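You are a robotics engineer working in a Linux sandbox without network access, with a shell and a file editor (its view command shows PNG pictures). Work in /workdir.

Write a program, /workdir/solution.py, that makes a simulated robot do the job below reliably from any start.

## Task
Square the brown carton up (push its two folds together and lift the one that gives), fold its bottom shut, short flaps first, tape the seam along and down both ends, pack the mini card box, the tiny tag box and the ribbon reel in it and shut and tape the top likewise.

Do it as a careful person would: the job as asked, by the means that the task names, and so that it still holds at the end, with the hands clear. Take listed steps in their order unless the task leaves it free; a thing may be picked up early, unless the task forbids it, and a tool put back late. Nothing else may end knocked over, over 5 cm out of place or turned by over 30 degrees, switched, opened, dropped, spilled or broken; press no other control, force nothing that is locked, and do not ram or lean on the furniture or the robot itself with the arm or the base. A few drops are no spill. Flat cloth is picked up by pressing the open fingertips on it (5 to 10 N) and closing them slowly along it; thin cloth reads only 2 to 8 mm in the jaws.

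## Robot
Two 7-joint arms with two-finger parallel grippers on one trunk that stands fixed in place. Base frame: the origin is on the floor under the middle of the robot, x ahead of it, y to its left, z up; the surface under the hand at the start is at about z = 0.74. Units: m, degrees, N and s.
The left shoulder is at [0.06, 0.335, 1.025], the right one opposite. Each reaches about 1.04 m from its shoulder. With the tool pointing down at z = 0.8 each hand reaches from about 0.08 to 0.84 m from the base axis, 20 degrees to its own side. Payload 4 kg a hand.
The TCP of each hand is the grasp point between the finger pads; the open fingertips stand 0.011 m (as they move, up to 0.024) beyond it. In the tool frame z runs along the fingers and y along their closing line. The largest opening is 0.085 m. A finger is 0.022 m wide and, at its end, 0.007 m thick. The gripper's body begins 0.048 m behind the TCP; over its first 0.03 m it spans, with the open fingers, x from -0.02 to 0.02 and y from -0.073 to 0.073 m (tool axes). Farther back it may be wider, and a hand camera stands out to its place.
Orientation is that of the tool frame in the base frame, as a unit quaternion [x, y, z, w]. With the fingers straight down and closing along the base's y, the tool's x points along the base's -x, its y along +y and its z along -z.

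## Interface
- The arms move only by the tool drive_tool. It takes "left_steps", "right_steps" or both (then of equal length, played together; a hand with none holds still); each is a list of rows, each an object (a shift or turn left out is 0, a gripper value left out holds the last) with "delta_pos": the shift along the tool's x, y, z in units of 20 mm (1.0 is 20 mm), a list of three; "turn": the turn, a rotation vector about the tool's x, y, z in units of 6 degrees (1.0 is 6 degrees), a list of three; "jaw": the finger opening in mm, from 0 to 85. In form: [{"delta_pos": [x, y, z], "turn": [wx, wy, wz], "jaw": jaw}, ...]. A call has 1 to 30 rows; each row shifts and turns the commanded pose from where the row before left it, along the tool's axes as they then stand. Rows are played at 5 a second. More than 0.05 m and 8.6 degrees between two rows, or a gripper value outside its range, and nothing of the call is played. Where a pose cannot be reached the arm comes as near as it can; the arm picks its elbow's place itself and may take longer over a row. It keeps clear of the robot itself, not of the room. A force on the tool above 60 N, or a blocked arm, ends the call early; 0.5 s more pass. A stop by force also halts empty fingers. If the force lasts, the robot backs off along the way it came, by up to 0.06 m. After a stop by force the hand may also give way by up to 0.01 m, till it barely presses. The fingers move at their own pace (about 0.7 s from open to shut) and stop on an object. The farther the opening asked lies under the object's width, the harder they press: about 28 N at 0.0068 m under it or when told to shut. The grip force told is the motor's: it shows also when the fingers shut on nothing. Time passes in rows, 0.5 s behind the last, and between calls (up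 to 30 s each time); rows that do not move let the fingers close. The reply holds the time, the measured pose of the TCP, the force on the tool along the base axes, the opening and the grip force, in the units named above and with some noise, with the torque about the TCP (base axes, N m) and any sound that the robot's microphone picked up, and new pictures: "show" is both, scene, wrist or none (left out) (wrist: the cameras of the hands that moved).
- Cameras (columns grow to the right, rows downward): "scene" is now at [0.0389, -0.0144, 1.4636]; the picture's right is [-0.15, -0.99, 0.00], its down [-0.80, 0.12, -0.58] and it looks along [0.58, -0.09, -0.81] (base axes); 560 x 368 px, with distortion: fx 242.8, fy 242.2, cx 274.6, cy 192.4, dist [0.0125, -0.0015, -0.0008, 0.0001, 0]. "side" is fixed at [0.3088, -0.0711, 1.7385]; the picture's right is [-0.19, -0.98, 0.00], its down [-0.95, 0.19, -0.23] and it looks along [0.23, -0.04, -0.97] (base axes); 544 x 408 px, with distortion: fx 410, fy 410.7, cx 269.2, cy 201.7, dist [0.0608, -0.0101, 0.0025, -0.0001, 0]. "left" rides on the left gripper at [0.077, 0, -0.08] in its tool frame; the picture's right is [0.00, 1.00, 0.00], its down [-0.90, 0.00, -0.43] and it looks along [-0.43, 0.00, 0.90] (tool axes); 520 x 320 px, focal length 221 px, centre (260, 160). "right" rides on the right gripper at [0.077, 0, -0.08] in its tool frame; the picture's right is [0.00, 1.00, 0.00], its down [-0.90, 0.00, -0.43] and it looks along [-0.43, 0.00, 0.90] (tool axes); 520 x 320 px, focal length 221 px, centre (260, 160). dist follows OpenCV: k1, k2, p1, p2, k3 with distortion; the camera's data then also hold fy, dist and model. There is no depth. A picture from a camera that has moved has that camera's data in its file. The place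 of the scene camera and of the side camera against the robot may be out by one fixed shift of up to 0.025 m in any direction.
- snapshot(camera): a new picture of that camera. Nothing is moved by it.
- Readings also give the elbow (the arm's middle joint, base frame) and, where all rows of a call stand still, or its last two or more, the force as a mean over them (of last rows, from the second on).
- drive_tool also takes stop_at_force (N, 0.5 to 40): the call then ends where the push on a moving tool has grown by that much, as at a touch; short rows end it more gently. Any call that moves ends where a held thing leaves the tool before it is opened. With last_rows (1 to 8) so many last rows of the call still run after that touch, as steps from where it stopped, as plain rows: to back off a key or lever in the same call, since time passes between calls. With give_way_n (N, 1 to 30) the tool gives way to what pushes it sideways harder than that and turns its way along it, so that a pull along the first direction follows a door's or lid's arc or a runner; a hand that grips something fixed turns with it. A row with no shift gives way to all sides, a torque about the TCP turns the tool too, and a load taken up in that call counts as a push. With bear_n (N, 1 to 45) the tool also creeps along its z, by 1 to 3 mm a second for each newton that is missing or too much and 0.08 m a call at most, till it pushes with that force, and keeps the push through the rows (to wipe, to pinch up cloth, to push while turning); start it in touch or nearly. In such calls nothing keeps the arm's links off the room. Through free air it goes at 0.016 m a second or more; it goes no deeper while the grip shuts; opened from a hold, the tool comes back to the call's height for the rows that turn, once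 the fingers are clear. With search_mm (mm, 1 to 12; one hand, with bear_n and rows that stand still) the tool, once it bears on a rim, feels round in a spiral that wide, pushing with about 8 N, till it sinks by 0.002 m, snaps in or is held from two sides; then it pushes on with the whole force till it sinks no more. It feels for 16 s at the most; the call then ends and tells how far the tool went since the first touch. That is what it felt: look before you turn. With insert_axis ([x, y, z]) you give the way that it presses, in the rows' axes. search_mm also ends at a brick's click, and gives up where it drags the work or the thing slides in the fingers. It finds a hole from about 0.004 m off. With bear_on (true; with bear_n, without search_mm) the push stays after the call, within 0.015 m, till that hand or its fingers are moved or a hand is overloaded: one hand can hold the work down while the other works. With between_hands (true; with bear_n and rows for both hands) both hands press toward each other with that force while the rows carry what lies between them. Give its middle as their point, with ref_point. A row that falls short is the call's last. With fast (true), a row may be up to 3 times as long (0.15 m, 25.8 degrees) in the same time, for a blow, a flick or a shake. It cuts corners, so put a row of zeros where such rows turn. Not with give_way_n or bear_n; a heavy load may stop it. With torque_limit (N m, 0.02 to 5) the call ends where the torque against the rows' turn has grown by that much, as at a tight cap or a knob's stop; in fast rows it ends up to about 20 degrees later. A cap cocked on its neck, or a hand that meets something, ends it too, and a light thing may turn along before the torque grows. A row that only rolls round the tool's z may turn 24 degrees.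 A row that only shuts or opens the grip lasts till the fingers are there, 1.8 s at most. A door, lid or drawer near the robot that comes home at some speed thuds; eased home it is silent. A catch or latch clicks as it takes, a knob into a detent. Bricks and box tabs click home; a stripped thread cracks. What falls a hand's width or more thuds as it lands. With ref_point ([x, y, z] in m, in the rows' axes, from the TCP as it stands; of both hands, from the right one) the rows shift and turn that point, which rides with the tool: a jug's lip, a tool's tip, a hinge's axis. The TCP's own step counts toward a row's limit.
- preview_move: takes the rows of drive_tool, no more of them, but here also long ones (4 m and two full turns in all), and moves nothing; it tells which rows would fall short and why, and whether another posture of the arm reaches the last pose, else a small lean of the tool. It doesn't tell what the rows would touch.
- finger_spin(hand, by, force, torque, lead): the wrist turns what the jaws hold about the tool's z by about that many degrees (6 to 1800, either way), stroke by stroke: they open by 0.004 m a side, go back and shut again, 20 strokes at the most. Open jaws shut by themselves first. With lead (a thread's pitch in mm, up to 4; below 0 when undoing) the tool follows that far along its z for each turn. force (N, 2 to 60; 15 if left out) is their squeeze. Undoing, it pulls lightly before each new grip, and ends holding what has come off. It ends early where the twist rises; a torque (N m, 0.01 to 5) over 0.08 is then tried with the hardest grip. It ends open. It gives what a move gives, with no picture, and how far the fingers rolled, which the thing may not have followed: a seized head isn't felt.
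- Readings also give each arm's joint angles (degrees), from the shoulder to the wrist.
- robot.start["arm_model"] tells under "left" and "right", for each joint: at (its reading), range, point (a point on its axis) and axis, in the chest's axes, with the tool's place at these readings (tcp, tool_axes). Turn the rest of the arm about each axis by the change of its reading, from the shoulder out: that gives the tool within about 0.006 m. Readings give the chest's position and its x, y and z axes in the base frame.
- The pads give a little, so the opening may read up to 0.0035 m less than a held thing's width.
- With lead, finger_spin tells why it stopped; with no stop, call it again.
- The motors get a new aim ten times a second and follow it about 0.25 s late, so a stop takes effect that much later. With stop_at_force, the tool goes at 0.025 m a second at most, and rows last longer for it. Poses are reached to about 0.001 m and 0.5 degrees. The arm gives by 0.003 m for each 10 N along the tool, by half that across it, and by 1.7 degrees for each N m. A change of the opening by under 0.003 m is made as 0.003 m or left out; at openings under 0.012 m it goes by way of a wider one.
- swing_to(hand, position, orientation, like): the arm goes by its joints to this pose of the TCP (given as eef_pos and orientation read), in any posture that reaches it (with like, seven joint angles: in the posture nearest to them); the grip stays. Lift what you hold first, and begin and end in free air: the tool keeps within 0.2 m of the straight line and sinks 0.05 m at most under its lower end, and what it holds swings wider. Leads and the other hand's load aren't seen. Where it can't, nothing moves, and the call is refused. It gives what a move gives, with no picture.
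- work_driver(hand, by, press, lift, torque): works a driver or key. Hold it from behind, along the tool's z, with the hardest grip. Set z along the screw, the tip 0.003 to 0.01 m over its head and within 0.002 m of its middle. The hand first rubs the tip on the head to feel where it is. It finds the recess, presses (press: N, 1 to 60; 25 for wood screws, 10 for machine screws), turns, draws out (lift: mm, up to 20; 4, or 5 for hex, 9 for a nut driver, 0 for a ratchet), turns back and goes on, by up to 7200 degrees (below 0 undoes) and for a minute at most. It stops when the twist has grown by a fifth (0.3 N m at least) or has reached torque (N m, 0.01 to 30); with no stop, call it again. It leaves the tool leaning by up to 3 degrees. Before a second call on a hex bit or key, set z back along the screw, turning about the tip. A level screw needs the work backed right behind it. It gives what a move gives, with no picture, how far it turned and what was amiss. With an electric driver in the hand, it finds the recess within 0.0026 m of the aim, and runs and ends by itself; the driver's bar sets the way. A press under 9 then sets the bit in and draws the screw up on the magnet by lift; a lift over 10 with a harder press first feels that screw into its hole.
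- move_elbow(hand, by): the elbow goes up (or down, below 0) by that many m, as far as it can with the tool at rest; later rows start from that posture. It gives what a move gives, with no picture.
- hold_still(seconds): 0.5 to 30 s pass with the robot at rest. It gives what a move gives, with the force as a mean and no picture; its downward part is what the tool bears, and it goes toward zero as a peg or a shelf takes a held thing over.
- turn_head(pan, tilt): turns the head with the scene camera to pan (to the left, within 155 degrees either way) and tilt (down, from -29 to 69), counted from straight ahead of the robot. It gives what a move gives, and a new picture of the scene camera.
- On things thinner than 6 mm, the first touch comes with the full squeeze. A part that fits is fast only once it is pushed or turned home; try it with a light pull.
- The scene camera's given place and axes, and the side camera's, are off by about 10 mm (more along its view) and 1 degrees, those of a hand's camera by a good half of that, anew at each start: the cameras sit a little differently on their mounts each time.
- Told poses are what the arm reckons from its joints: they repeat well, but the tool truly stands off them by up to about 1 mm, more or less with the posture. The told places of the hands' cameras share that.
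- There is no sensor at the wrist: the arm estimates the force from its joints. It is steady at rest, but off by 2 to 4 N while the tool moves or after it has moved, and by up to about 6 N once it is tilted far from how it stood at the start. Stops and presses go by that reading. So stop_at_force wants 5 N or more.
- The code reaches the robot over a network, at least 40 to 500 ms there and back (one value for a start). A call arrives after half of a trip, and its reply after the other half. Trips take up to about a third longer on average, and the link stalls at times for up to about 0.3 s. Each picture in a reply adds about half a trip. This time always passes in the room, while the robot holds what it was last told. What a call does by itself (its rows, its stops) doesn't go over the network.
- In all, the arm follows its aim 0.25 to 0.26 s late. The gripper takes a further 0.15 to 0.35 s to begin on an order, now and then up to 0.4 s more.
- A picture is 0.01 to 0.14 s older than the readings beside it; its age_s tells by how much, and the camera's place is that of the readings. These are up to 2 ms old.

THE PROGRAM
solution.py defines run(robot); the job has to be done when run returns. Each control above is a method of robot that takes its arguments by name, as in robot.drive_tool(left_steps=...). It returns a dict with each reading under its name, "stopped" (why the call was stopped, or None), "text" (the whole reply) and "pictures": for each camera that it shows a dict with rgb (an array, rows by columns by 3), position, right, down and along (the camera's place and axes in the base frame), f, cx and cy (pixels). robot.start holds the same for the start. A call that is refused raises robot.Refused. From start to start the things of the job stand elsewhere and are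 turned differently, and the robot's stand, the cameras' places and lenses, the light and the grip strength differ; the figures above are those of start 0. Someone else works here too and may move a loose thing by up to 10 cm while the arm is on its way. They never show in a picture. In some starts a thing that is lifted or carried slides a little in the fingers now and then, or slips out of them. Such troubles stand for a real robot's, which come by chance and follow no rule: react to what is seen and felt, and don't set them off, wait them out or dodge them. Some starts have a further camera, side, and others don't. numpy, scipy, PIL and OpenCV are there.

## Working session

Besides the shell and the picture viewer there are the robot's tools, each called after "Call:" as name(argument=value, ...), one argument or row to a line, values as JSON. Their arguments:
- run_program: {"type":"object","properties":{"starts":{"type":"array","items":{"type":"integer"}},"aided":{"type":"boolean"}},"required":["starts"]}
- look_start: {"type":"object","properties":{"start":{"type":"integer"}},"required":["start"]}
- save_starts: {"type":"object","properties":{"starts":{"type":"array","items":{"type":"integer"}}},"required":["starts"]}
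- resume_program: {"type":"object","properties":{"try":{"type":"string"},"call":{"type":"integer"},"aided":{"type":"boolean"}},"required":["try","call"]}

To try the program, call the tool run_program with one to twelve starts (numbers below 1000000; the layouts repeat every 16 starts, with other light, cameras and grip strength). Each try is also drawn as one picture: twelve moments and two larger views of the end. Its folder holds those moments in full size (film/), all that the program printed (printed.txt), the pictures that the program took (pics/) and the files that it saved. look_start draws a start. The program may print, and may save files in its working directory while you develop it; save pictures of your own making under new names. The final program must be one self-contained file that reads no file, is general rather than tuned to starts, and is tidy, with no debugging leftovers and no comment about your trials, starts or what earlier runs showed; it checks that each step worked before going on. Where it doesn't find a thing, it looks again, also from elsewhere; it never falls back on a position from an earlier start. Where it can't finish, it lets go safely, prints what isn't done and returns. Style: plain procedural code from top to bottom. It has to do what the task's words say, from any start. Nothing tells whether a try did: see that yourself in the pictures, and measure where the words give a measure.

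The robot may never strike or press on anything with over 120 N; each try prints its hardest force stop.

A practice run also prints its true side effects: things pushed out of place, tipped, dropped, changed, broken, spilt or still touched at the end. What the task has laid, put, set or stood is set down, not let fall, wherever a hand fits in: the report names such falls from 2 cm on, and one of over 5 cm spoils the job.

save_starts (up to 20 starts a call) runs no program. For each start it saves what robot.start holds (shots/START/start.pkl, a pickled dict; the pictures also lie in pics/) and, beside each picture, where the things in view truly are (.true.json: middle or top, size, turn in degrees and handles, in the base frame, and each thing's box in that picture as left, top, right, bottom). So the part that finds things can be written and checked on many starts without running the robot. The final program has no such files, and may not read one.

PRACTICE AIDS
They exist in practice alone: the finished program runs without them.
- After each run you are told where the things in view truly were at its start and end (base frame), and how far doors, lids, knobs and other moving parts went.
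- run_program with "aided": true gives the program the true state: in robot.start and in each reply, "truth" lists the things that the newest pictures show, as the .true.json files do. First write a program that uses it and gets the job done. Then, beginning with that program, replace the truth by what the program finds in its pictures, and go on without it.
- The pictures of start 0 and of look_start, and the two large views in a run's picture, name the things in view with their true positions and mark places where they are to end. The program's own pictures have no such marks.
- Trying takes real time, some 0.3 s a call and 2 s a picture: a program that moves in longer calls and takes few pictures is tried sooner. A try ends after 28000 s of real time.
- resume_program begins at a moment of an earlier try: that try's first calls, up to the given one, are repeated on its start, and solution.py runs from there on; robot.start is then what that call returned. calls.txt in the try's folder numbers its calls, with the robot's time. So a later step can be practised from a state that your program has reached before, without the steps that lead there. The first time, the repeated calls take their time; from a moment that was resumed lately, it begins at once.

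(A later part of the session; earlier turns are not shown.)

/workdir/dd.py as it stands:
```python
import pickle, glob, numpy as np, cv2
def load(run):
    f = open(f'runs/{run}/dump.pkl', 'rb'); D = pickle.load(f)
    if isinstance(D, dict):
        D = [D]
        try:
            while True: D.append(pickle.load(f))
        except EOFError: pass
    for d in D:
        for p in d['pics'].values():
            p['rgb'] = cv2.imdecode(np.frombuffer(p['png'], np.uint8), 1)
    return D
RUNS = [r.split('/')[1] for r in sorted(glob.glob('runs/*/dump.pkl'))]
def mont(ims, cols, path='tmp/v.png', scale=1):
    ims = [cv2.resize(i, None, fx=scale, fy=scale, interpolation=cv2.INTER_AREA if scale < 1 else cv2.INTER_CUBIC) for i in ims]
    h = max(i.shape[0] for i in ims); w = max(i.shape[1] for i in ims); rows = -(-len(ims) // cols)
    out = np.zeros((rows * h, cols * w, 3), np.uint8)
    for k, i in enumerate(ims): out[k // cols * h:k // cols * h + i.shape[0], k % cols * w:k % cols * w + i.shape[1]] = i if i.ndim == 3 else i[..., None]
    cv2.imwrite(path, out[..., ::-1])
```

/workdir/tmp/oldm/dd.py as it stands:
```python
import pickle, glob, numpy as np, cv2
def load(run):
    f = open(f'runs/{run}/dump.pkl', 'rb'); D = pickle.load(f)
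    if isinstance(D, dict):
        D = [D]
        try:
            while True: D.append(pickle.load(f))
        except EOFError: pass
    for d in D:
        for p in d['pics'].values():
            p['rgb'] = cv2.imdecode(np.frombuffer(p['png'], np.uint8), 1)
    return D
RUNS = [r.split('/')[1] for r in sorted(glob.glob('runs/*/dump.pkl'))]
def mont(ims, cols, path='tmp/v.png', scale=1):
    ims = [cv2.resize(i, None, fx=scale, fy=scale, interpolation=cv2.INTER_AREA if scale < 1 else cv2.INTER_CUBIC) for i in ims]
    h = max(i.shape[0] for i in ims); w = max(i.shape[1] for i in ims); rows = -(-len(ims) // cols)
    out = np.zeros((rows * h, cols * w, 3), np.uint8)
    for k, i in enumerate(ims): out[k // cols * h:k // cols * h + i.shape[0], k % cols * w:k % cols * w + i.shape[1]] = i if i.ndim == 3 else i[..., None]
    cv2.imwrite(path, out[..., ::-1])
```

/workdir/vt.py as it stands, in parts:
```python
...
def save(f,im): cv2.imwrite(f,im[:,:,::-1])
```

View /workdir/runs/063_start503/film.png

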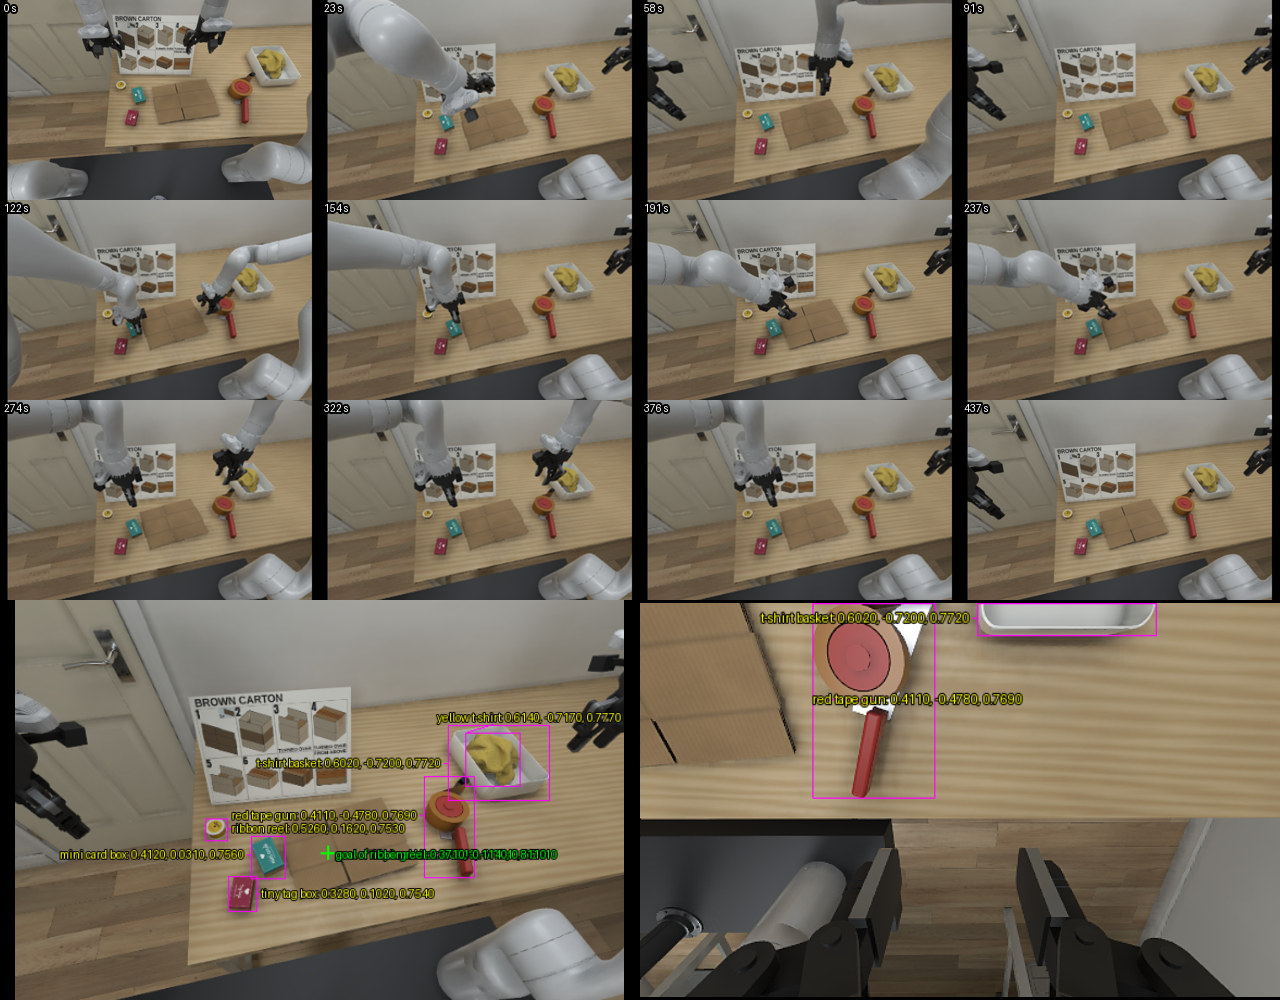

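```bash
cd /workdir; sed -n 1143,1444p solution.py
```

```text
def survey(pan, tilt):
    """Maps the table and finds the flat carton, whose edges also tell how the cameras truly sit, and the other things."""
    state["mounts"] = {camera: np.zeros(6) for camera in ("scene", *HANDS)}
    for hand in HANDS:
        park(hand)
    scenes = [prepared("scene", note(state["robot"].turn_head(pan=pan, tilt=tilt))["pictures"]["scene"])]
    state["wood"] = {"scene": wood_tint(scenes)}
    map_table(scenes[0])
    rough = spot(CARTON, scenes, (state["room"] > 0.06) & (GRID[..., 0] < 0.75))
    views, of_fingers = views_round(rough["centre"])
    scenes += look("scene")
    flat = state["box"] = calibrate(rough, scenes, views, of_fingers)
    if min(support(carton_shape(flat), [view]) for view in scenes + views) < 0.12:
        raise Trouble("the flat carton can't be made out")
    state["wood"].update({hand: wood_tint([view for view in views if view["camera"] == hand]) for hand in HANDS})
    map_table(scenes[-1])
    for name in (GUN, *ITEMS):
        if not locate_thing(name, scenes[-1:] + views[1::3]):
            find_thing(name)


# ---------------------------------------------------------------- choosing room on the table

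def clearance(centre, yaw, half_length, half_width, discs):
    """The gap between a rectangle and the nearest of the discs (x, y, radius)."""
    local = np.abs((discs[:, :2] - centre[:2]) @ yawed(yaw)[:2, :2]) - (half_length, half_width)
    return (np.linalg.norm(np.maximum(local, 0), axis=1) + np.minimum(local.max(axis=1), 0) - discs[:, 2]).min()


def lack(room, wanted):
    return max(0.0, wanted - room)


def discs_on(thing, spots):
    return [(*(thing["centre"] + yawed(thing["yaw"]) @ vec(x, y, 0))[:2], radius) for x, y, radius in spots]


def footprint(thing):
    if thing["name"] == GUN:
        position, axes = thing_pose(thing)
        return [(*(position + axes @ (x, y, 0))[:2], radius) for x, y, radius in GUN_DISCS]
    length, width, _ = ITEMS[thing["name"]]
    return discs_on(thing, [(side * (length - width) / 2, 0, width * (0.6 if length > width else 0.5)) for side in (-1, 1)])


def off_carton(box, discs):
    return clearance(box["centre"], box["yaw"], LENGTH / 2 + CARD, WIDTH / 2 + CARD, np.array(discs))


def loose_things(but=None):
    return np.array([disc for name, thing in state["things"].items() if name != but for disc in footprint(thing)])


def cramping(way, box):
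    """How deep the hand would at most reach into the carton's card, or into the leaflet that stands behind the work."""
    balls = np.vstack([hand_balls(*pose) for pose in way[:1] + in_steps(way, 0.04, 30)])
    centres, radii = balls[:, :3], balls[:, 3]
    gaps = [table_room(ball[:3]) - ball[3] for ball in balls if ball[0] > 0.72 and ball[1] > -0.5 and ball[2] < TABLE + 0.2]
    for (corner, ahead, _, aside), _ in carton_shape(box):
        sides = np.array([ahead - corner, aside - corner])
        nearest = corner + ((centres - corner) @ np.linalg.pinv(sides)).clip(0, 1) @ sides
        gaps.append((np.linalg.norm(centres - nearest, axis=1) - radii).min() - CARD)
    return lack(min(gaps), 0)


def squaring_place(flat):
    """The middle and yaw at which the flat carton is best squared: where it lies, if there is room."""
    discs, middle, yaw = loose_things(), flat["centre"], wrapped(flat["yaw"] + 90) - 90

    def cost(shift, new_yaw):
        centre, along, across = middle + shift, heading(new_yaw), heading(new_yaw + 90)
        crowding = sum(lack(clearance(middle + shift * share, yaw + (new_yaw - yaw) * share ** 2,
                                      0.165, 0.114, discs), 0.002) for share in np.linspace(0.125, 1, 8)) / 4
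        crowding += lack(clearance(centre - 0.182 * along, new_yaw, 0.018, 0.033, discs), 0.003)
        crowding += lack(clearance(centre + 0.19 * along, new_yaw, 0.025, 0.07, discs), 0.005)
        crowding += sum(lack(table_room(centre + x * along + y * across), room)
                        for x, y, room in ((-0.17, 0, 0.02), (0, -0.08, 0), (-0.16, 0.114, 0), (0.16, 0.114, 0.01)))
        for hand, x in (("left", -0.17), ("right", 0.16)):
            span = np.linalg.norm((centre + x * along - shoulder(hand))[:2])
            crowding += lack(span, 0.30) + lack(0.60, span)
        effort = np.linalg.norm(shift) + 0.001 * abs(new_yaw - yaw)
        best_yaw = -93 + 70 * ((centre + WIDTH / 2 * along)[1] + 0.22)
        return crowding + 0.002 * lack(13, abs(new_yaw - best_yaw)) + 0.03 * effort + 0.002 * (effort > 0)

    options = itertools.product([vec(x, y, 0) for x in np.arange(-5, 6) * 0.02 for y in np.arange(-8, 6) * 0.015],
                                (yaw, -82, -92, -102))
    shift, new_yaw = min(options, key=lambda option: cost(*option))
    return middle + shift, new_yaw


def working_place():
    """Where the carton stands for the rest of the job, and the yaw of its seam.

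    The right arm can draw the gun over it only along a line that passes just outside its shoulder.
    """
    discs, places = loose_things(), []
    for span, bearing, skew in itertools.product(np.arange(0.42, 0.485, 0.01), range(8, 34, 2), (4, 6, 8, 10, 12)):
        centre, yaw = at_height(shoulder("right"), 0) + span * heading(bearing), 180 + bearing + skew
        roll, wrist = centre - 0.18 * heading(yaw), centre - 0.15 * heading(yaw) + 0.26 * heading(yaw + 90)
        cost = lack(clearance(centre, 0, 0, 0, discs), 0.125) + lack(table_room(centre), 0.13)
        cost += lack(table_room(roll), -0.005) + lack(table_room(wrist), -0.08)
        cost += 0.1 * abs(span - 0.45) + 0.0001 * abs(bearing - 16) + 0.001 * abs(skew - 8 + 150 * (span - 0.45))
        places.append((cost, centre, yaw))
    return min(places, key=lambda place: place[0])[1:]


# ---------------------------------------------------------------- squaring the carton

def approach(box, ways):
    """Brings the hands over their work, and makes sure that the carton still stands as it did."""
    for hand, way in ways.items():
        reach(hand, way)
    glance(box, *ways)


def slide_flat(flat, middle, yaw):
    """Slides the flat carton over the table under the fingertips of both hands."""
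    start, start_yaw = flat["centre"], wrapped(flat["yaw"] + 90) - 90

    def pose(hand, share, lift):
        along = heading(start_yaw + (yaw - start_yaw) * share ** 2)
        outward, top = (along, 0.0117) if hand == "right" else (-along, 0.0085)
        point = at_height(start + (middle - start) * share + 0.115 * outward, TABLE + top + lift)
        ahead = at_height(point - shoulder(hand), 0)
        return touching(point, UP, hand_axes(-along, unit(ahead), np.clip(130 * (0.40 - np.linalg.norm(ahead)), 0, 18)))

    approach(flat, {hand: [pose(hand, 0, 0.06), pose(hand, 0, 0), pose(hand, 1, 0)] for hand in HANDS})
    move_both(pose, [(0, 0.01)], step=0.02)
    move_both(pose, [(0, -0.005)], step=0.004)
    move_both(pose, [(share, -0.005) for share in np.linspace(0.1, 1, 10)], step=0.008, turn=4)
    move_both(pose, [(1, 0.05)], step=0.02)
    return {**flat, "centre": middle, "yaw": yaw}


def square_up(flat):
    """Pushes the two folds together, lifts the right one and bends the walls past square, so that they stay."""
    along, across, opened = heading(flat["yaw"]), heading(flat["yaw"] + 90), flat["angle"]
    left_fold = at_height(flat["centre"], TABLE) - along * (LENGTH + WIDTH * cos(opened)) / 2

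    def fingers(hand, x, z, lean):
        outward = 1 if hand == "right" else -1
        axes = about(across, outward * lean) @ yawed(flat["yaw"]) @ DOWN
        edge = left_fold + x * along + z * UP
        return edge - axes[:, 2] * tip_length(50) - outward * 0.011 * axes[:, 0], axes, 50

    def slide(angle):
        return WIDTH * max(0, cos(opened) - cos(min(angle, 90))) if angle > 16 else 0

    def stop(angle, lean, back=0.0, lift=0.0):
        x = 0.0015 + slide(angle) - 0.003 * sin(angle) * (angle > 16) * (1 if angle < 60 else 0.7)
        return fingers("left", x - back, 0.0012 + 0.022 * sin(lean) + lift, lean)

    def arc(angle, press, lift=0.0):
        radius = WIDTH - press
        return fingers("right", slide(angle) + LENGTH + radius * cos(angle), CARD + radius * sin(angle) + lift, 8)

    first = max(opened, 2)
    approach(flat, {"left": [stop(0, 6, 0.011, 0.06), stop(0, 6), stop(90, 22)],
                    "right": [arc(first, -0.015, 0.06), arc(first, 0), arc(90, 0), arc(137, 0)]})
    if go({"left": [stop(0, 6, 0.011, 0.01)], "right": [arc(first, -0.015, 0.01)]}, step=0.008, feel=10):
        raise Trouble("something lies beside a fold")
    go({"left": [stop(0, 6, 0.007), stop(0, 6)], "right": [arc(first, -0.010), arc(first, 0.004)]}, step=0.004)
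    for angle, press in ((4, 0.008), (8, 0.012), (12, 0.015), (16, 0.015)):
        if angle > opened:
            move("right", arc(angle, press), step=0.005)
    for angle, lean, press in ((22, 6, 0.011), (30, 6, 0.010), (45, 6, 0.008), (60, 10, 0.007), (70, 16, 0.006),
                               (80, 20, 0.006), (90, 22, 0.006)):
        if angle > opened:
            go({"left": [stop(angle, lean)], "right": [arc(angle, press)]}, step=0.008, turn=5)
    move("left", stop(90, 22, 0.03), stop(90, 20, 0.06, 0.1), stop(90, 20, 0.18, 0.22))
    for angle, press in ((100, 0.004), (110, 0.002), (120, -0.001), (130, -0.002), (137, -0.002)):
        move("right", arc(angle, press), step=0.008)
    wait(100)
    move("right", arc(120, -0.001), arc(110, 0.002), arc(100, 0.003), arc(88, 0.002), step=0.008)
    move("right", arc(88, -0.02), step=0.004)
    move("right", arc(88, -0.02, 0.08))
    return {"stand": "lying", "centre": at_height(left_fold + along * (slide(90) + LENGTH / 2), 0),
            "yaw": flat["yaw"], "angle": 87}


def square(flat):
    """Squares the flat carton up, where there is room for that."""
    middle, yaw = squaring_place(flat)
    goal = {"centre": middle, "yaw": yaw}
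    if flat["angle"] < 10 and not same_place(flat, goal, 0.005, 3):
        flat = find_box(slide_flat(flat, middle, yaw))
        if not same_place(flat, goal, 0.025, 8):
            raise Trouble("the flat carton didn't slide along")
    return square_up(flat)


# ---------------------------------------------------------------- moving the squared carton

def carry(box, start, end, half, rolls, tilts):
    """Squeezes the carton between the shut fingertips of both hands, rolls it about that line and sets it down.

    start and end are the point midway between the fingertips and the yaw of the line from left to right.
    Of the rolls, and of the tilts by which the fingers point down, those that suit the arms are taken.
    """
    def tip(hand, first, tilt, roll, point, yaw, rolled, tilted, out):
        inward, angle = heading(yaw) * (1 if hand == "left" else -1), first + rolled * roll
        level = about(heading(yaw), angle) @ np.column_stack([UP, np.cross(inward, UP), inward])
        edge = (0.011 * abs(cos(angle)) + 0.007 * abs(sin(angle))) * UP
        tilting = about(np.cross(UP, inward), tilted * tilt)
        return point - inward * (half + out) + edge - tilting @ (edge + 0.024 * inward), tilting @ level, 0

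    def aloft(free, free_yaw):
        stations = [(source + 0.02 * UP, yaw, 0, 1), (target + 0.02 * UP, new_yaw, 1, 1)] if rolls == (0,) else [
            (at_height(source, free[2]), yaw, 0, 1),
            *[(free, free_yaw, rolled, tilted) for rolled, tilted in ((0, 1), (0, 0), (0.5, 0), (1, 0), (1, 1))],
            (at_height(target, free[2]), new_yaw, 1, 1)]
        return [(*station, squeeze) for station in stations]

    def plan(hand, roll):
        return max((best_posture(hand, [tip(hand, *hold, roll, *station) for station in whole])[0], hold)
                   for hold in itertools.product((90, -90), tilts))

    def pose(hand, *station):
        return tip(hand, *plans[roll][hand][1], roll, *station)

    (source, yaw), (target, new_yaw), squeeze = start, end, -0.005
    down, away = (target - 0.002 * UP, new_yaw, 1, 1), (target + 0.15 * UP, new_yaw, 1, 1, 0.04)
    for x, y, z, share in ((0.47, -0.16, 0.19, 0.5), (0.47, -0.16, 0.26, 0.5), (0.47, -0.2, 0.26, 0.8), (0.52, -0.16, 0.26, 0.4)):
        carried = aloft(vec(x, y, TABLE + z), new_yaw + wrapped(-88 - new_yaw) * share)
        whole = [(source + 0.13 * UP, yaw, 0, 1, 0.04), (source, yaw, 0, 1, 0.025), (source, yaw, 0, 1, squeeze), *carried,
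                 (*down, squeeze), (*down, 0.03), away]
        plans = {roll: {hand: plan(hand, roll) for hand in HANDS} for roll in rolls}
        roll = max(rolls, key=lambda roll: min(plans[roll].values()))
        if min(plans[roll].values())[0] >= 0:
            break
    approach(box, {hand: [pose(hand, *station) for station in whole] for hand in HANDS})
    move_both(pose, whole[1:2], step=0.025)
    move_both(pose, whole[2:3], step=0.004)
    try:
        move_both(pose, carried + [(target + 0.008 * UP, new_yaw, 1, 1, squeeze)], step=0.012, turn=5.5)
    except Trouble:
        go({hand: [(at_height(aimed(hand)[0], TABLE + 0.08), aimed(hand)[1])] for hand in HANDS}, step=0.008, feel=8, loosely=True)
        raise
    move_both(pose, [(*down, squeeze), (*down, 0.012)], step=0.003)
    move_both(pose, whole[-2:])


def stand_up(box):
    """Stands the lying tube on its top flaps, where it has room to be turned."""
    place, _ = state["place"] = working_place()
    carry(box, (at_height(box["centre"], TABLE + 0.071), box["yaw"]), (at_height(place, TABLE + FLAP + HEIGHT / 2), -85),
          LENGTH / 2 + CARD, (-90,), (40,))
    return {"stand": "inverted", "centre": place, "yaw": 275, "angle": box["angle"], "flaps": (0, 0, 0, 0)}


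def turn_lengthwise(box):
    """Turns the standing tube by a long flap till its seam runs toward the robot."""
    place, travel = state["place"]
    centre, yaw = box["centre"], travel + wrapped(box["yaw"] - travel - 30, 180) + 30

    def pose(middle, now, z, opening):
        flap = middle + (WIDTH + CARD) / 2 * heading(now + 90)
        return at_height(flap, rim_height(box) + FLAP + z), yawed(now) @ DOWN, opening

    way = [pose(centre, now, -0.004, 0) for now in np.linspace(yaw, travel, 6)] + [pose(place, travel, -0.004, 0)]
    approach(box, {"right": [pose(centre, yaw, 0.05, 44), *way]})
    move("right", pose(centre, yaw, -0.005, 44), step=0.015)
    try:
        set_jaws("right", 0)
        move("right", *way[1:], step=0.01, turn=5)
    finally:
        set_jaws("right", 44)
    move("right", pose(place, travel, 0.06, 44))
    return {**box, "centre": place, "yaw": travel}


def turn_over(box):
    """Turns the carton onto its taped bottom."""
    box, (place, travel) = kept_in_place(box, 2), state["place"]
    carry(box, (at_height(box["centre"], TABLE + 0.084), box["yaw"] + 90), (at_height(place, TABLE + 0.079), travel + 90),
          WIDTH / 2 + CARD, (180, -180), (40, 52))
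    return {"stand": "upright", "centre": place, "yaw": travel, "angle": 180 - box["angle"], "flaps": (0, 0, 0, 0)}


def in_place(box, slack=1):
    """Whether the carton stands near enough to its working place; to the left of it the arms have more leeway."""
    place, travel = state["place"]
    return same_place(box, {"centre": place + (0, 0.005, 0), "yaw": travel - 1}, 0.018 * slack, 5 * slack)


def put_in_place(box):
    place, travel = state["place"]
    if abs(wrapped(box["yaw"] - travel)) > 25 and max(np.abs(box["flaps"])) < 12:
        return turn_lengthwise(box)
    grip = rim_height(box) - 0.025
    carry(box, (at_height(box["centre"], grip), box["yaw"] + 90), (at_height(place, grip), travel + 90),
          WIDTH / 2 + CARD, (0,), (40, 52))
    return {**box, "centre": place, "yaw": travel}


def kept_in_place(box, slack=1):
    """The carton, put back first if it has strayed."""
    return box if in_place(box, slack) else find_box(put_in_place(box))


# ---------------------------------------------------------------- folding the flaps
```

```bash
cd /workdir; sed -n 914,990p solution.py; sed -n 1014,1088p solution.py; awk '{printf "%s:%s %s | ", $1,$2,$4}' runs/063_start503/calls.txt | cut -c1-1900
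```

```text
def under(box):
    """The cells on which the standing carton stands."""
    return (np.abs((GRID - box["centre"]) @ yawed(box["yaw"]))[..., :2] < (LENGTH / 2, WIDTH / 2)).all(axis=2)


def free_cells(name):
    """Where on the table to look for a thing: not in the carton, and the things to pack lie apart from the gun."""
    cells = (state["room"] > -0.01) & ~under(state["box"])
    if name != GUN and GUN in state["things"]:
        cells &= np.linalg.norm((GRID - state["things"][GUN]["centre"])[..., :2], axis=2) > 0.15
    return cells


def sharpened(rough, views, turn):
    """A thing fitted to the lines near a rough guess, whose yaw may be out by some turn."""
    leeway = {"centre": (0.005, 0.005, 0), "yaw": 4, "rest": 0 if lies_flat(rough) else 6}
    starts = search(thing_shape, rough, views, 0.024, rough["yaw"] + np.arange(-turn, turn + 1, 3), 2)
    return best_of(thing_shape, [fit(thing_shape, start, leeway, views) for start in [rough] + starts], views)


def locate_thing(name, views):
    """The gun or one of the things to pack as the views show it on the table, or None."""
    thing = sharpened(spot(name, views, free_cells(name)), views, 15 * (name != REEL))
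    if name in state["handled"] and (thing["match"] < 0.35 or support(thing_shape(thing), views) < 0.27):
        fallen = [sharpened(guess, views, 15 if name == GUN else 180) for guess in spot_fallen(name, views, free_cells(name))]
        thing = best_of(thing_shape, [thing] * int(thing["match"] >= 0.35) + fallen, views)
    clear = support(thing_shape(thing), views)
    if thing["match"] < (0.3 if clear > 0.26 else 0.45) or clear < (0.2 if name == GUN else 0.14):
        return None
    state["things"][name] = thing
    return thing


def look_at(place, hand, distance):
    """The hand camera's view of a place on the table, if the arm gets there."""
    pose = viewpoint(hand, at_height(place, TABLE + 0.03), distance)
    if best_posture(hand, [pose])[0] < 0:
        return []
    reach(hand, [pose])
    return look(hand)


def find_thing(name):
    """Looks for a thing where it was last seen, then where the scene camera shows it, then all over the table."""
    hand, distance, sides = ("right", 0.29, (-0.55, -0.3, -0.05)) if name == GUN else ("left", 0.22, (0.1, -0.1, -0.3))
    if name in state["things"]:
        place = state["things"][name]["centre"]
        views = look_at(place, hand, distance)
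        thing = views and locate_thing(name, views)
        if thing and lies_flat(thing) and np.linalg.norm(thing["centre"] - place) < 0.06:
            return thing
    for either in HANDS:
        park(either)
    scenes, cells = look("scene"), free_cells(name)
    guesses = [spot(name, scenes, cells)] + (spot_fallen(name, scenes, cells) if name in state["handled"] else [])
    likeliest = max(guesses, key=lambda guess: guess["match"])["centre"]
    for place in (likeliest, *itertools.product((0.42, 0.62), sides)):
        thing = locate_thing(name, scenes + look_at(place, hand, distance))
        if thing:
            return thing
    raise Trouble(f"the {name} is nowhere to be seen")


def look_again(thing, hand):
    """A last look from just above a thing; raises Trouble if it no longer lies as it did."""
    views = look(hand)
    seen = fit(thing_shape, thing, {"centre": (0.004, 0.004, 0), "yaw": 3 * (thing["name"] != REEL)}, views, (6, 4, 3, 2))
    if support(thing_shape(seen), views) < 0.16 or not same_place(seen, thing, 0.005, 5):
        raise Trouble(f"the {thing['name']} has been moved")


def contents(box, views):
    """The things that any of the views shows in the open carton."""
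    return [name for name in ITEMS if any(spot(name, [view], under(box), fallen)["match"] > enough
                                          for fallen, enough in ((False, 0.35), (True, 0.5)) for view in views)]


def locate_box(guess, views):
    """The carton as the views show it within a hand's length of a guess; flaps that are taken to be shut stay so."""
    leeway = {"centre": (0.005, 0.005, 0), "yaw": 3, "angle": 0.1 if guess["angle"] < 8 else 2}
    if guess["stand"] != "lying" and min(guess["flaps"]) < 90:
        leeway["flaps"] = 3
    starts = [guess] + search(carton_shape, guess, views, 0.112, guess["yaw"] + np.arange(-36, 37, 4))
    box = best_of(carton_shape, [fit(carton_shape, start, leeway, views, (4, 3, 2)) for start in starts], views)
    for flap in (2, 3, 0, 1) if "flaps" in leeway else ():
        if flap >= 2 or max(box["flaps"][2:]) < 25:
            others = [{**box, "flaps": np.where(np.arange(4) == flap, angle, box["flaps"])} for angle in range(-45, 106, 5)]
            box = best_of(carton_shape, [box] + others, views)
    return fit(carton_shape, box, leeway, views, (3, 2, 1.5, 1.5))


def other_states(box):
    """How else the carton may stand after a step that was meant to leave it like this."""
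    if box["stand"] == "lying":
        tube = {**box, "stand": "inverted", "angle": 87, "flaps": (0, 0, 0, 0)}
        return [{**box, "angle": angle} for angle in (2, 25, 45, 65, 87)] + [tube]
    shut = [{**box, "flaps": (90, 90, angle, angle)} for angle in (52, 90)]
    if box["stand"] == "inverted":
        return shut + [{**box, "stand": stand, "flaps": (0, 0, 0, 0)} for stand in ("lying", "upright")]
    return shut + [{**box, "stand": "inverted", "flaps": (90, 90, 90, 90)}]


def box_viewpoint(hand, box):
    height = {"lying": 0.07 * sin(box["angle"]), "inverted": 0.125, "upright": 0.08}[box["stand"]]
    target = at_height(box["centre"], TABLE + height)
    if hand == "right":
        return viewpoint(hand, target, 0.24)
    axes = hand_axes(heading(-75), heading(105), 36)
    return target + axes @ (0.03, 0, -0.27), axes, 85


def other_places(box):
    """Where else the carton may stand after a step that was broken off."""
    centres = [box["centre"]] + ([state["place"][0]] if "place" in state else [])
    return [{**guess, "centre": centre, "yaw": guess["yaw"] + turn}
            for guess in [box] + other_states(box) for centre in centres for turn in (-50, 50)]


def find_box(expected):
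    """Looks where the carton is and how it stands: with the scene camera and the left one, then with the right one."""
    for hand, other in (HANDS, HANDS[::-1]):
        if hand in state["loads"]:
            break
        if other not in state["loads"]:
            park(other)
        reach(hand, [box_viewpoint(hand, expected)])
        views = look("scene", hand)
        box = locate_box(expected, views)
        for guesses, enough in ((other_states, 0.23), (other_places, 0.18)):
            if support(carton_shape(box), views) < enough:
                box = best_of(carton_shape, [box] + [locate_box(guess, views) for guess in guesses(expected)], views)
        if support(carton_shape(box), views) > 0.18:
            box["taped"] = box["stand"] != "lying" and min(box["flaps"][2:]) > 45 and shows_tape(box, views[0])
            if box["taped"]:
                box["flaps"] = (90, 90, 90, 90)
            box["contents"] = contents(box, views) if box["stand"] == "upright" else []
            state["box"] = box
            return box
    raise Trouble("the carton can't be made out")


def glance(box, *hands):
    """The carton as the cameras show it from where they are; raises Trouble if it has clearly been moved."""
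    views, leeway = look("scene", *hands), {"centre": (0.002, 0.002, 0), "yaw": 1}
    starts = [box] + search(carton_shape, box, views, 0.112, box["yaw"] + np.arange(-36, 37, 6), 1)
    here, there = (fit(carton_shape, start, leeway, views) for start in starts)
    moved = evidence(carton_shape(there), views)[0] > 1.4 * evidence(carton_shape(here), views)[0] + 15
    if moved and not same_place(there, box, 0.012, 6):
        raise Trouble("the carton has been moved")
    return there if moved else here


1:4.9 drive_tool | 2:6.6 drive_tool | 3:13.8 swing_to | 4:14.9 drive_tool | 5:16.4 turn_head | 6:23.5 swing_to | 7:25.0 drive_tool | 8:25.4 snapshot | 9:32.6 drive_tool | 10:33.0 snapshot | 11:40.2 drive_tool | 12:40.6 snapshot | 13:44.0 drive_tool | 14:53.1 swing_to | 15:54.2 drive_tool | 16:58.4 drive_tool | 17:58.8 snapshot | 18:62.5 drive_tool | 19:68.8 swing_to | 20:70.2 drive_tool | 21:70.6 snapshot | 22:74.0 drive_tool | 23:81.1 swing_to | 24:82.5 drive_tool | 25:82.9 snapshot | 26:85.8 drive_tool | 27:91.0 swing_to | 28:92.1 drive_tool | 29:92.5 snapshot | 30:107.1 drive_tool | 31:112.2 drive_tool | 32:112.6 snapshot | 33:114.1 snapshot | 34:115.8 snapshot | 35:121.8 drive_tool | 36:125.9 drive_tool | 37:130.0 drive_tool | 38:133.9 drive_tool | 39:135.1 drive_tool | 40:141.4 drive_tool | 41:141.8 snapshot | 42:143.6 snapshot | 43:154.0 drive_tool | 44:155.4 drive_tool | 45:161.1 drive_tool | 46:161.5 snapshot | 47:163.1 snapshot | 48:164.7 snapshot | 49:170.5 drive_tool | 50:175.4 drive_tool | 51:179.5 drive_tool | 52:183.4 drive_tool | 53:184.6 drive_tool | 54:190.9 drive_tool | 55:191.4 snapshot | 56:193.1 snapshot | 57:202.9 drive_tool | 58:204.2 drive_tool | 59:209.3 drive_tool | 60:209.7 snapshot | 61:211.3 snapshot | 62:212.9 snapshot | 63:218.5 drive_tool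 | 64:222.7 drive_tool | 65:226.9 drive_tool | 66:230.8 drive_tool | 67:237.2 drive_tool | 68:237.6 snapshot | 69:239.3 snapshot | 70:249.2 drive_tool | 71:250.5 drive_tool | 72:256.2 drive_tool | 73:257.6 drive_tool | 74:258.1 snapshot | 75:259.6 snapshot | 76:261.0 snapshot | 77:266.2 drive_tool | 78:270.4 drive_tool | 79:274.5 drive_tool | 80:279.1 drive_tool | 81:285.6 drive_tool | 82:285.9 snapshot | 83:287.4 snapshot | 84:297.1 drive_tool | 85:298.4 drive_tool | 86:304.1 drive_tool | 87:304.5 snapshot | 88:306.2 snapshot | 89:307.6 snapshot | 90:313.3 drive_tool | 91:318.1 drive_tool | 92:322.3 dr
```

```bash
cd /workdir; ls runs/063_start503/pics/*.png | xargs -n1 basename | tr '\n' ' ' | cut -c1-700; python3 - <<'E'
from PIL import Image, ImageDraw
import glob,os
d='runs/063_start503/pics/'
fs=sorted(glob.glob(d+'*.png'))
fs=[f for f in fs if 36<=int(os.path.basename(f)[:3])<=70][:9]
W=Image.new('RGB',(3*520,3*330))
for i,f in enumerate(fs):
    im=Image.open(f).convert('RGB').resize((520,330)); ImageDraw.Draw(im).text((3,3),os.path.basename(f),fill=(255,0,0)); W.paste(im,((i%3)*520,(i//3)*330))
W.save('tmp/w.png')
E
```

```text
000_left.png 000_right.png 000_scene.png 000_side.png 007_scene.png 011_left.png 014_left.png 017_left.png 024_right.png 029_right.png 035_right.png 040_scene.png 044_scene.png 045_left.png 046_right.png 056_scene.png 057_left.png 062_scene.png 063_left.png 064_right.png 073_scene.png 074_left.png 079_scene.png 080_left.png 081_right.png 089_scene.png 090_left.png 096_scene.png 097_left.png 098_right.png 105_scene.png 106_left.png 111_scene.png 112_left.png 113_right.png 122_scene.png 123_left.png 130_scene.png 131_left.png 132_right.png 140_scene.png 141_left.png 146_scene.png 147_left.png 148_right.png 
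```

View /workdir/tmp/w.png

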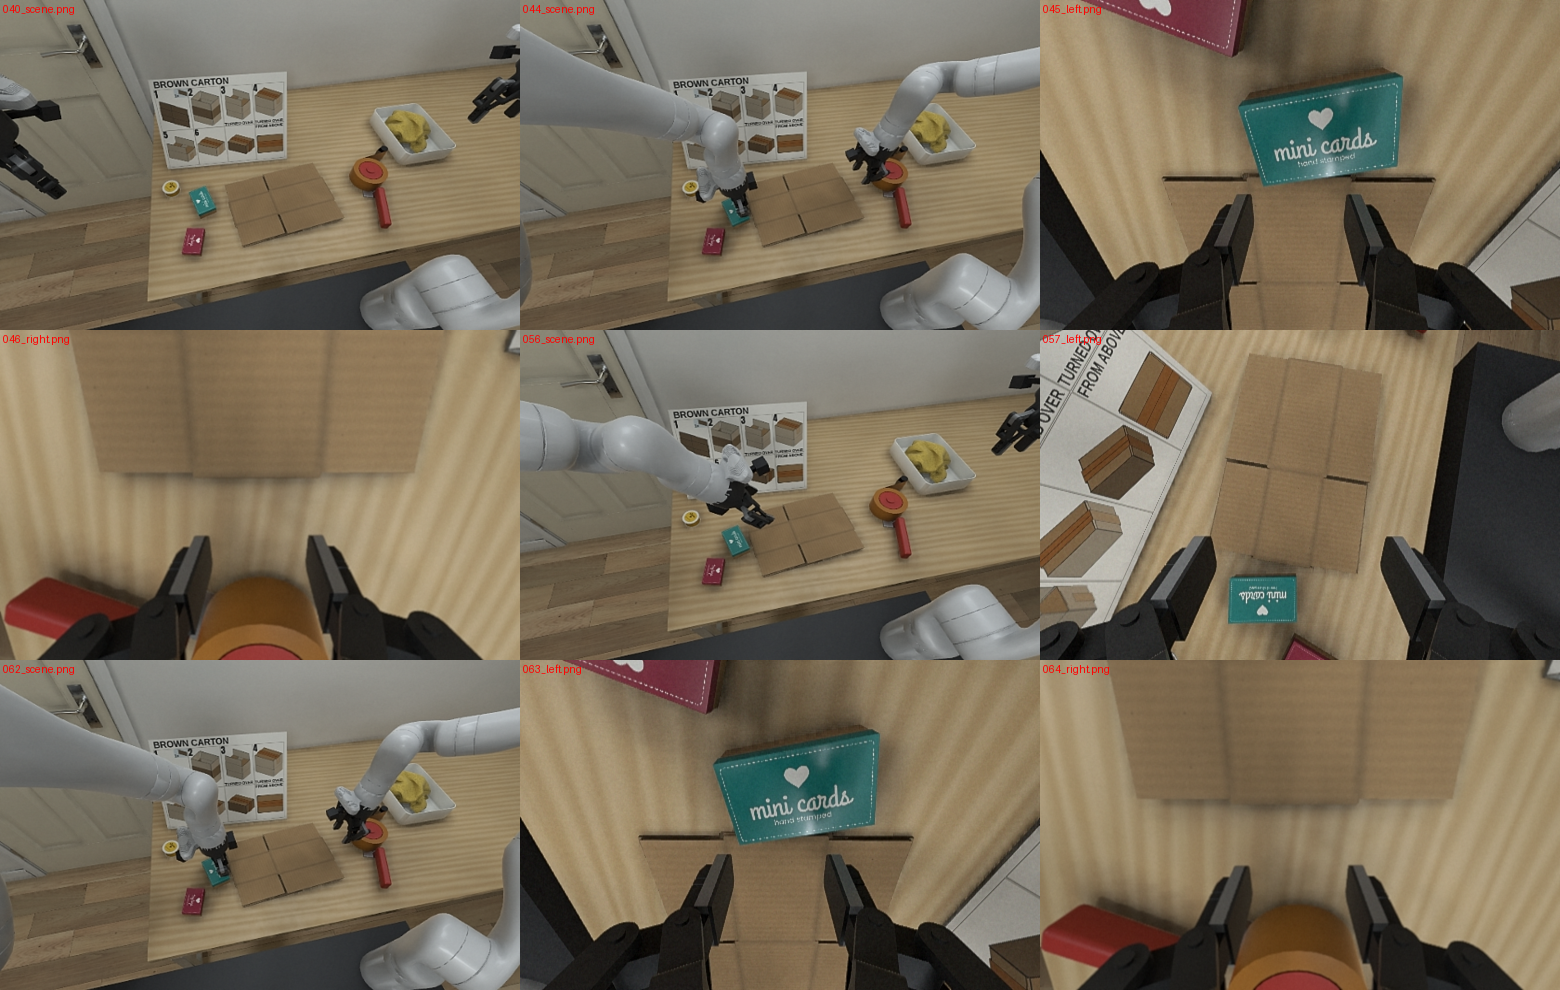

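```bash
cd /workdir; wc -l mock.py m9.py vdev.py; cat mock.py | cut -c1-220 | head -90; cat vdev.py | cut -c1-200 | head -40
```

```text
   87 mock.py
   30 m9.py
   63 vdev.py
  180 total
import sys, pickle, json, numpy as np
from multiprocessing import Pool
exec(open('vdev.py').read()); cv2.setNumThreads(1); exec(open('clr.py').read())
def layout(s):
    th={}
    for c in ['scene','side','left','right']:
        try: j=json.load(open(f'shots/{s}/pics/000_{c}.true.json'))
        except Exception as e: continue
        for t in j['things']: th[t['name']]=t
    return th
def where():
    f=sys._getframe(); names=[]
    while f:
        if f.f_code.co_filename[:1]=='p' and f.f_code.co_name not in('go','move','move_both','swing','run','persist','approach','square_carton','pack_things','fold_flaps','tape_seam','square'): names.append(f.f_code.co_n
        f=f.f_back
    return '.'.join(n for n in names[::-1] if n!='shut_and_tape')
class Robot:
    class Refused(Exception): pass
    def __init__(s,start):
        s.start=start; s.q={h:vec(*start[h+'_joint angles']) for h in HANDS}; s.gap={h:85 for h in HANDS}; s.t=0; s.low={}; s.near={}; s.swings=[]
        s.p={h:(vec(*start[h+'_eef_pos']),Rotation.from_quat(start[h+'_orientation']).as_matrix()) for h in HANDS}
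    def reply(s):
        r={'stopped':None,'text':'','time':s.t}
        for h in HANDS: r.update({h+'_eef_pos':s.p[h][0]+UP*.008*(h=='left' and where().endswith('lay_tape')),h+'_orientation':Rotation.from_matrix(s.p[h][1]).as_quat(),h+'_joint angles':s.q[h],h+'_finger_gap':s.gap[h]/1
        return r
    def drive_tool(s,**kw):
        for i in range(30):
          for h in HANDS:
            for r in kw.get(h+'_steps',[])[i:i+1]:
                p,R=s.p[h]; s.p[h]=(p+R@vec(*r['delta_pos'])*.02,R@Rotation.from_rotvec(np.radians(vec(*r['turn'])*6)).as_matrix())
                if 'jaw' in r: s.gap[h]=22 if (r['jaw'] in(0,19) and 'take_gun' in where()) else sys._getframe(4).f_locals['width'] if 'turn_gun.grip' in where() else r['jaw']+4.5 if 'grip' in where() else r['jaw']
                q=inverse(h,s.p[h],s.q[h]); a=state['arms'][h]; k=where()+':'+h[0]
                if q is None:
                    s.low[k]=(-1,0); len(sys.argv)>1 and INFO.append("\n"+str((k,round(s.t),s.p[h][0].round(2),s.p[h][1][:,2].round(2),s.q[h].round()))); f=postures(h,s.p[h]); q=f[0] if f else s.q[h]
                else:
                    m=np.minimum(q-a['low'],a['high']-q); s.low[k]=min(s.low.get(k,(99,0)),(int(m.min()),int(m.argmin())+1))
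                if np.abs(q-s.q[h]).max()>20 and 'reach' not in k: s.low[k+'~']=min(s.low.get(k+'~',(0,0)),(-int(np.abs(q-s.q[h]).max()),int(np.abs(q-s.q[h]).argmax())+1))
                s.q[h]=q
                if i%3==0 and (h=='right' or 'right_steps' not in kw): s.near[k[:-2]]=min(s.near.get(k[:-2],(9,)),arm_gap(s.q['left'],s.q['right']))
        s.t+=.2*max(len(kw.get(h+'_steps',[])) for h in HANDS)+.8
        return s.reply()
    def swing_to(s,hand,position,orientation,like):
        for f in (.2,.4,.6,.8,1):
            q=dict(s.q); q[hand]=q[hand]+(vec(*like)-q[hand])*f; k=where()+'.swing'; s.near[k]=min(s.near.get(k,(9,)),arm_gap(q['left'],q['right']))
        s.t+=np.abs(vec(*like)-s.q[hand]).max()/50; s.ns=getattr(s,'ns',0)+1
        s.q[hand]=vec(*like); s.p[hand]=(vec(*position),Rotation.from_quat(orientation).as_matrix()); s.t+=1; k=where().replace('.reach','')+':'+hand[0]; s.swings+=[k]*(s.swings[-1:]!=[k]); return s.reply()
    def hold_still(s,seconds): s.t+=seconds; return s.reply()
def thing(n): t=T['red tape gun' if n==GUN else n]; return {'name':n,'centre':at_height(t['centre'],0),'yaw':t['yaw'],'rest':(0,0),**OVER.get(n,{})}
OVER={}
def survey(*_):
    keep=state['readings']; reset(); v=views_of(shot(S),('scene',)); state['readings']=keep
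    c=thing('brown carton'); flat={'stand':'lying','centre':c['centre']+.0675*heading(c['yaw']),'yaw':c['yaw'],'angle':2}
    g=search(carton_shape,flat,v,.06,[flat['yaw']],1)[0]; state['mounts']['scene'][:3]=(flat['centre']-g['centre'])@v[0]['axes']
    state['wood']={'scene':wood_tint(v)}; map_table(v[0])
    for h in HANDS: park(h)
    state['things']={n:thing(n) for n in (*ITEMS,GUN)}; state['box']=flat; sq=squaring_place(flat); B=working_place()
    INFO.append('sq %s->%s'%(np.r_[flat['centre'][:2],flat['yaw']].round(2),np.r_[sq[0][:2],sq[1]].round(2))); INFO.append('B %s %s room %.3f items %.3f'%(B[0][:2].round(2),B[1],table_room(B[0]),clearance(B[0],B[1],.1,.1
    for h in HANDS:
        for a in (-120,0,120): reach(h,[viewpoint(h,at_height(flat['centre'],TABLE),.29,a)])
        park(h)
def find_box(box):
    if 'right' not in state['loads']: park('right')
    reach('left',[box_viewpoint('left',box)])
    state['box']={'taped':False,'contents':[],**box}; return state['box']
def glance(box,*h): return {**box,'taped':box.get('flaps',(0,))[0]==90}
_pack=pack
def pack(box,name,end): return {**_pack(box,name,end),'contents':[name]}
def locate_thing(n,v): return state['things'][n]
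def look(*c): return [0]
def look_again(*a): pass
def heard(s): return s=='rip' or sys._getframe(1).f_locals.get('tilt')==-40
import os; TAU=float(os.environ.get('TAU',34))
def gun_in_hand(): return {'slant':TAU,'grip':vec(-.061,-.017,-.005),'tool':pitched(-TAU)@yawed(180)@DOWN}
def push_at(*a): return 6
_print=print
def print(*a,**k):
    if k.get('flush'): _print(*a,**k)
    else: INFO.append('!! '+str(a[0]))
def one(s):
    global T,INFO,S; S=s; T=layout(s); INFO=[]; state.clear()
    r=Robot(pickle.load(open(f'shots/{s}/start.pkl','rb')))
    try: run(r)
    except Trouble as e:
        import traceback; INFO.append('TROUBLE %s in %s'%(e,[f.name for f in traceback.extract_tb(e.__traceback__)][2:]))
    return '%d t=%.0f %s\n     low: %s%s'%(s,r.t,' '.join(INFO),' '.join('%s=%d(q%d)'%(k,*v) for k,v in r.low.items() if v[0]<8)+'\n     near: '+' '.join('%s=%d(%s/%s)'%(k,v[0]*1000,*v[1:]) for k,v in r.near.items() if v
if __name__=='__main__':
    for l in Pool(2).imap(one,[int(a) for a in sys.argv[1:]] or range(16)): print(l,flush=True)
# offline harness for the vision code
import sys, pickle, json, time
import numpy as np
np.set_printoptions(precision=4, suppress=True, linewidth=200)
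from dd import load, RUNS, mont
for f in ('p1_move.py','p2a.py','p2b.py','p3_job.py','devarm.py'): exec(compile(open(f).read(),f,'exec'))
state.update(things={},loads={},box={'centre':vec(0,0,0),'yaw':0})
load_arms(ARM0)
def reset(): state['mounts']={c:np.zeros(6) for c in ('left','right','scene','side')}
reset()
_post={}
def views_of(d, cams=None, **kw):
    r={}
    for h,(p,R,g) in d['hands'].items():
        q=d.get('joints',{}).get(h)
        if q is None:
            k=(h,tuple(p.round(2)),tuple(R.round(1).ravel()))
            if k not in _post:
                f=postures(h,(p,R)); _post[k]=max(f,key=lambda q:q[5]>0) if f else vec(*ARM0['arm_model'][h]['at'])
            q=_post[k]
        r.update({h+'_eef_pos':p,h+'_orientation':Rotation.from_matrix(R).as_quat(),h+'_finger_gap':g/1000,h+'_joint angles':q})
    state['readings']=r
    return [prepared(c,p,**kw) for c,p in d['pics'].items() if cams is None or c in cams]
def overlay(view, shapes, scale=2, crop=None, mask=True, mounts=None):
    im=view['rgb'].copy()
    if mask: im[~view['open']]=(im[~view['open']]*.6+(0,0,90)).astype(np.uint8)
    im=cv2.resize(im,None,fx=scale,fy=scale,interpolation=cv2.INTER_CUBIC); allp=[]
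    for shape,col in zip(shapes,((0,255,0),(255,0,255),(0,255,255))):
        p=edge_pixels(view,corners_of(shape),*visible_edges(shape,view,4),mounts)[0]; allp.append(p)
        for x,y in (p+.5)*scale-.5:
            if abs(x)<5e3 and abs(y)<5e3: cv2.circle(im,(int(x*4),int(y*4)),3,col,-1,cv2.LINE_AA,2)
    if crop=='auto':
        p=np.vstack(allp); lo=(p.min(0)-12).clip(0); hi=p.max(0)+12; crop=(*lo,*hi)
    if crop is not None: l,t,r,b=[int(c*scale) for c in crop]; im=im[t:b,l:r]
    return im
def tthing(d,n): t=d['truth'][n]; return {'centre':at_height(t['centre'],0),'yaw':t['yaw']}
def tflat(d):
    c=tthing(d,'brown carton'); return {'stand':'lying','centre':c['centre']+.0675*heading(c['yaw']),'yaw':c['yaw'],'angle':2.0}
def tflaps(d,b):
    key='bottom flap' if b['stand']=='inverted' else 'top flap'; F=[t for n,t in d['truth'].items() if key in n]
```

```bash
cd /workdir; cat tp2.py | cut -c1-220; ls runs/063_start501/pics/*.png | xargs -n1 basename | sed 's/.png//' | tr '\n' ' ' | cut -c400-2200
```

```text
import sys,glob,json,re,os
import numpy as np,cv2
from dd import mont
def crop(f,c,size,N=200):
    p=json.load(open(f[:-3]+'json')); im=cv2.imread(f)[...,::-1]
    R=np.array([p['right'],p['down'],p['along']]); l=R@(c-np.array(p['position'])); u,v=l[0]/l[2]*p['f']+p['cx'],l[1]/l[2]*p['f']+p['cy']
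    s=size*p['f']/l[2]; M=np.array([[N/s,0,N/2-u*N/s],[0,N/s,N/2-v*N/s]])
    return cv2.warpAffine(im,M,(N,N),flags=cv2.INTER_CUBIC)
PLACE={2:(.485,-.175),7:(.455,-.12),8:(.47,-.135),10:(.445,-.15)}
ims=[]
for r in sorted(glob.glob('runs/%s_*'%sys.argv[1])):
    F=sorted(glob.glob(r+'/pics/*.png')); cams=[os.path.basename(f)[4:-4] for f in F]; s=int(r.split('start')[1]); c=PLACE.get(s%16,(.495,-.205))
    # after a taping: right, right, right, then scene + left
    K=[i for i in range(3,len(F)-1) if cams[i-3:i+2]==['right']*3+['scene','left'] and cams[i-5:i-3]==['scene','left'] and cams[i-7:i-5]==['scene','left']]
    for k,z in ((K[0],.88),(K[-1],.815)):
        ims+=[crop(F[k],np.array([*c,z]),.28),crop(F[k+1],np.array([*c,z]),.30)]
    cv2.putText(ims[-4],str(s),(2,14),0,.5,(255,255,255),1); print(s,[os.path.basename(F[k]) for k in K],os.path.basename(F[-1]))
mont(ims,8,'tmp/w.png')
cene 179_left 180_right 193_scene 194_left 196_right 200_right 209_right 212_scene 213_left 215_scene 216_left 218_right 232_right 252_right 257_scene 258_left 261_scene 262_left 263_right 280_scene 281_left 287_scene 288_left 289_right 300_scene 301_left 303_left 305_left 314_scene 315_left 326_scene 327_left 329_left 331_left 338_scene 339_left 348_scene 349_left 351_scene 352_left 359_left 361_left 365_scene 366_left 368_scene 369_left 376_left 381_scene 383_left 385_left 392_scene 393_left 404_scene 405_left 410_scene 411_right 412_left 422_scene 423_left 427_scene 428_left 429_right 441_scene 442_left 446_scene 447_left 448_right 460_scene 461_left 463_right 467_right 475_right 479_scene 480_left 482_scene 483_left 485_right 498_right 513_scene 514_left 516_right 519_scene 521_right 534_right 537_scene 540_right 552_scene 553_left 555_right 558_scene 560_right 569_scene 570_left 573_right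 576_scene 579_right 597_right 601_right 617_right 620_scene 621_left 
```

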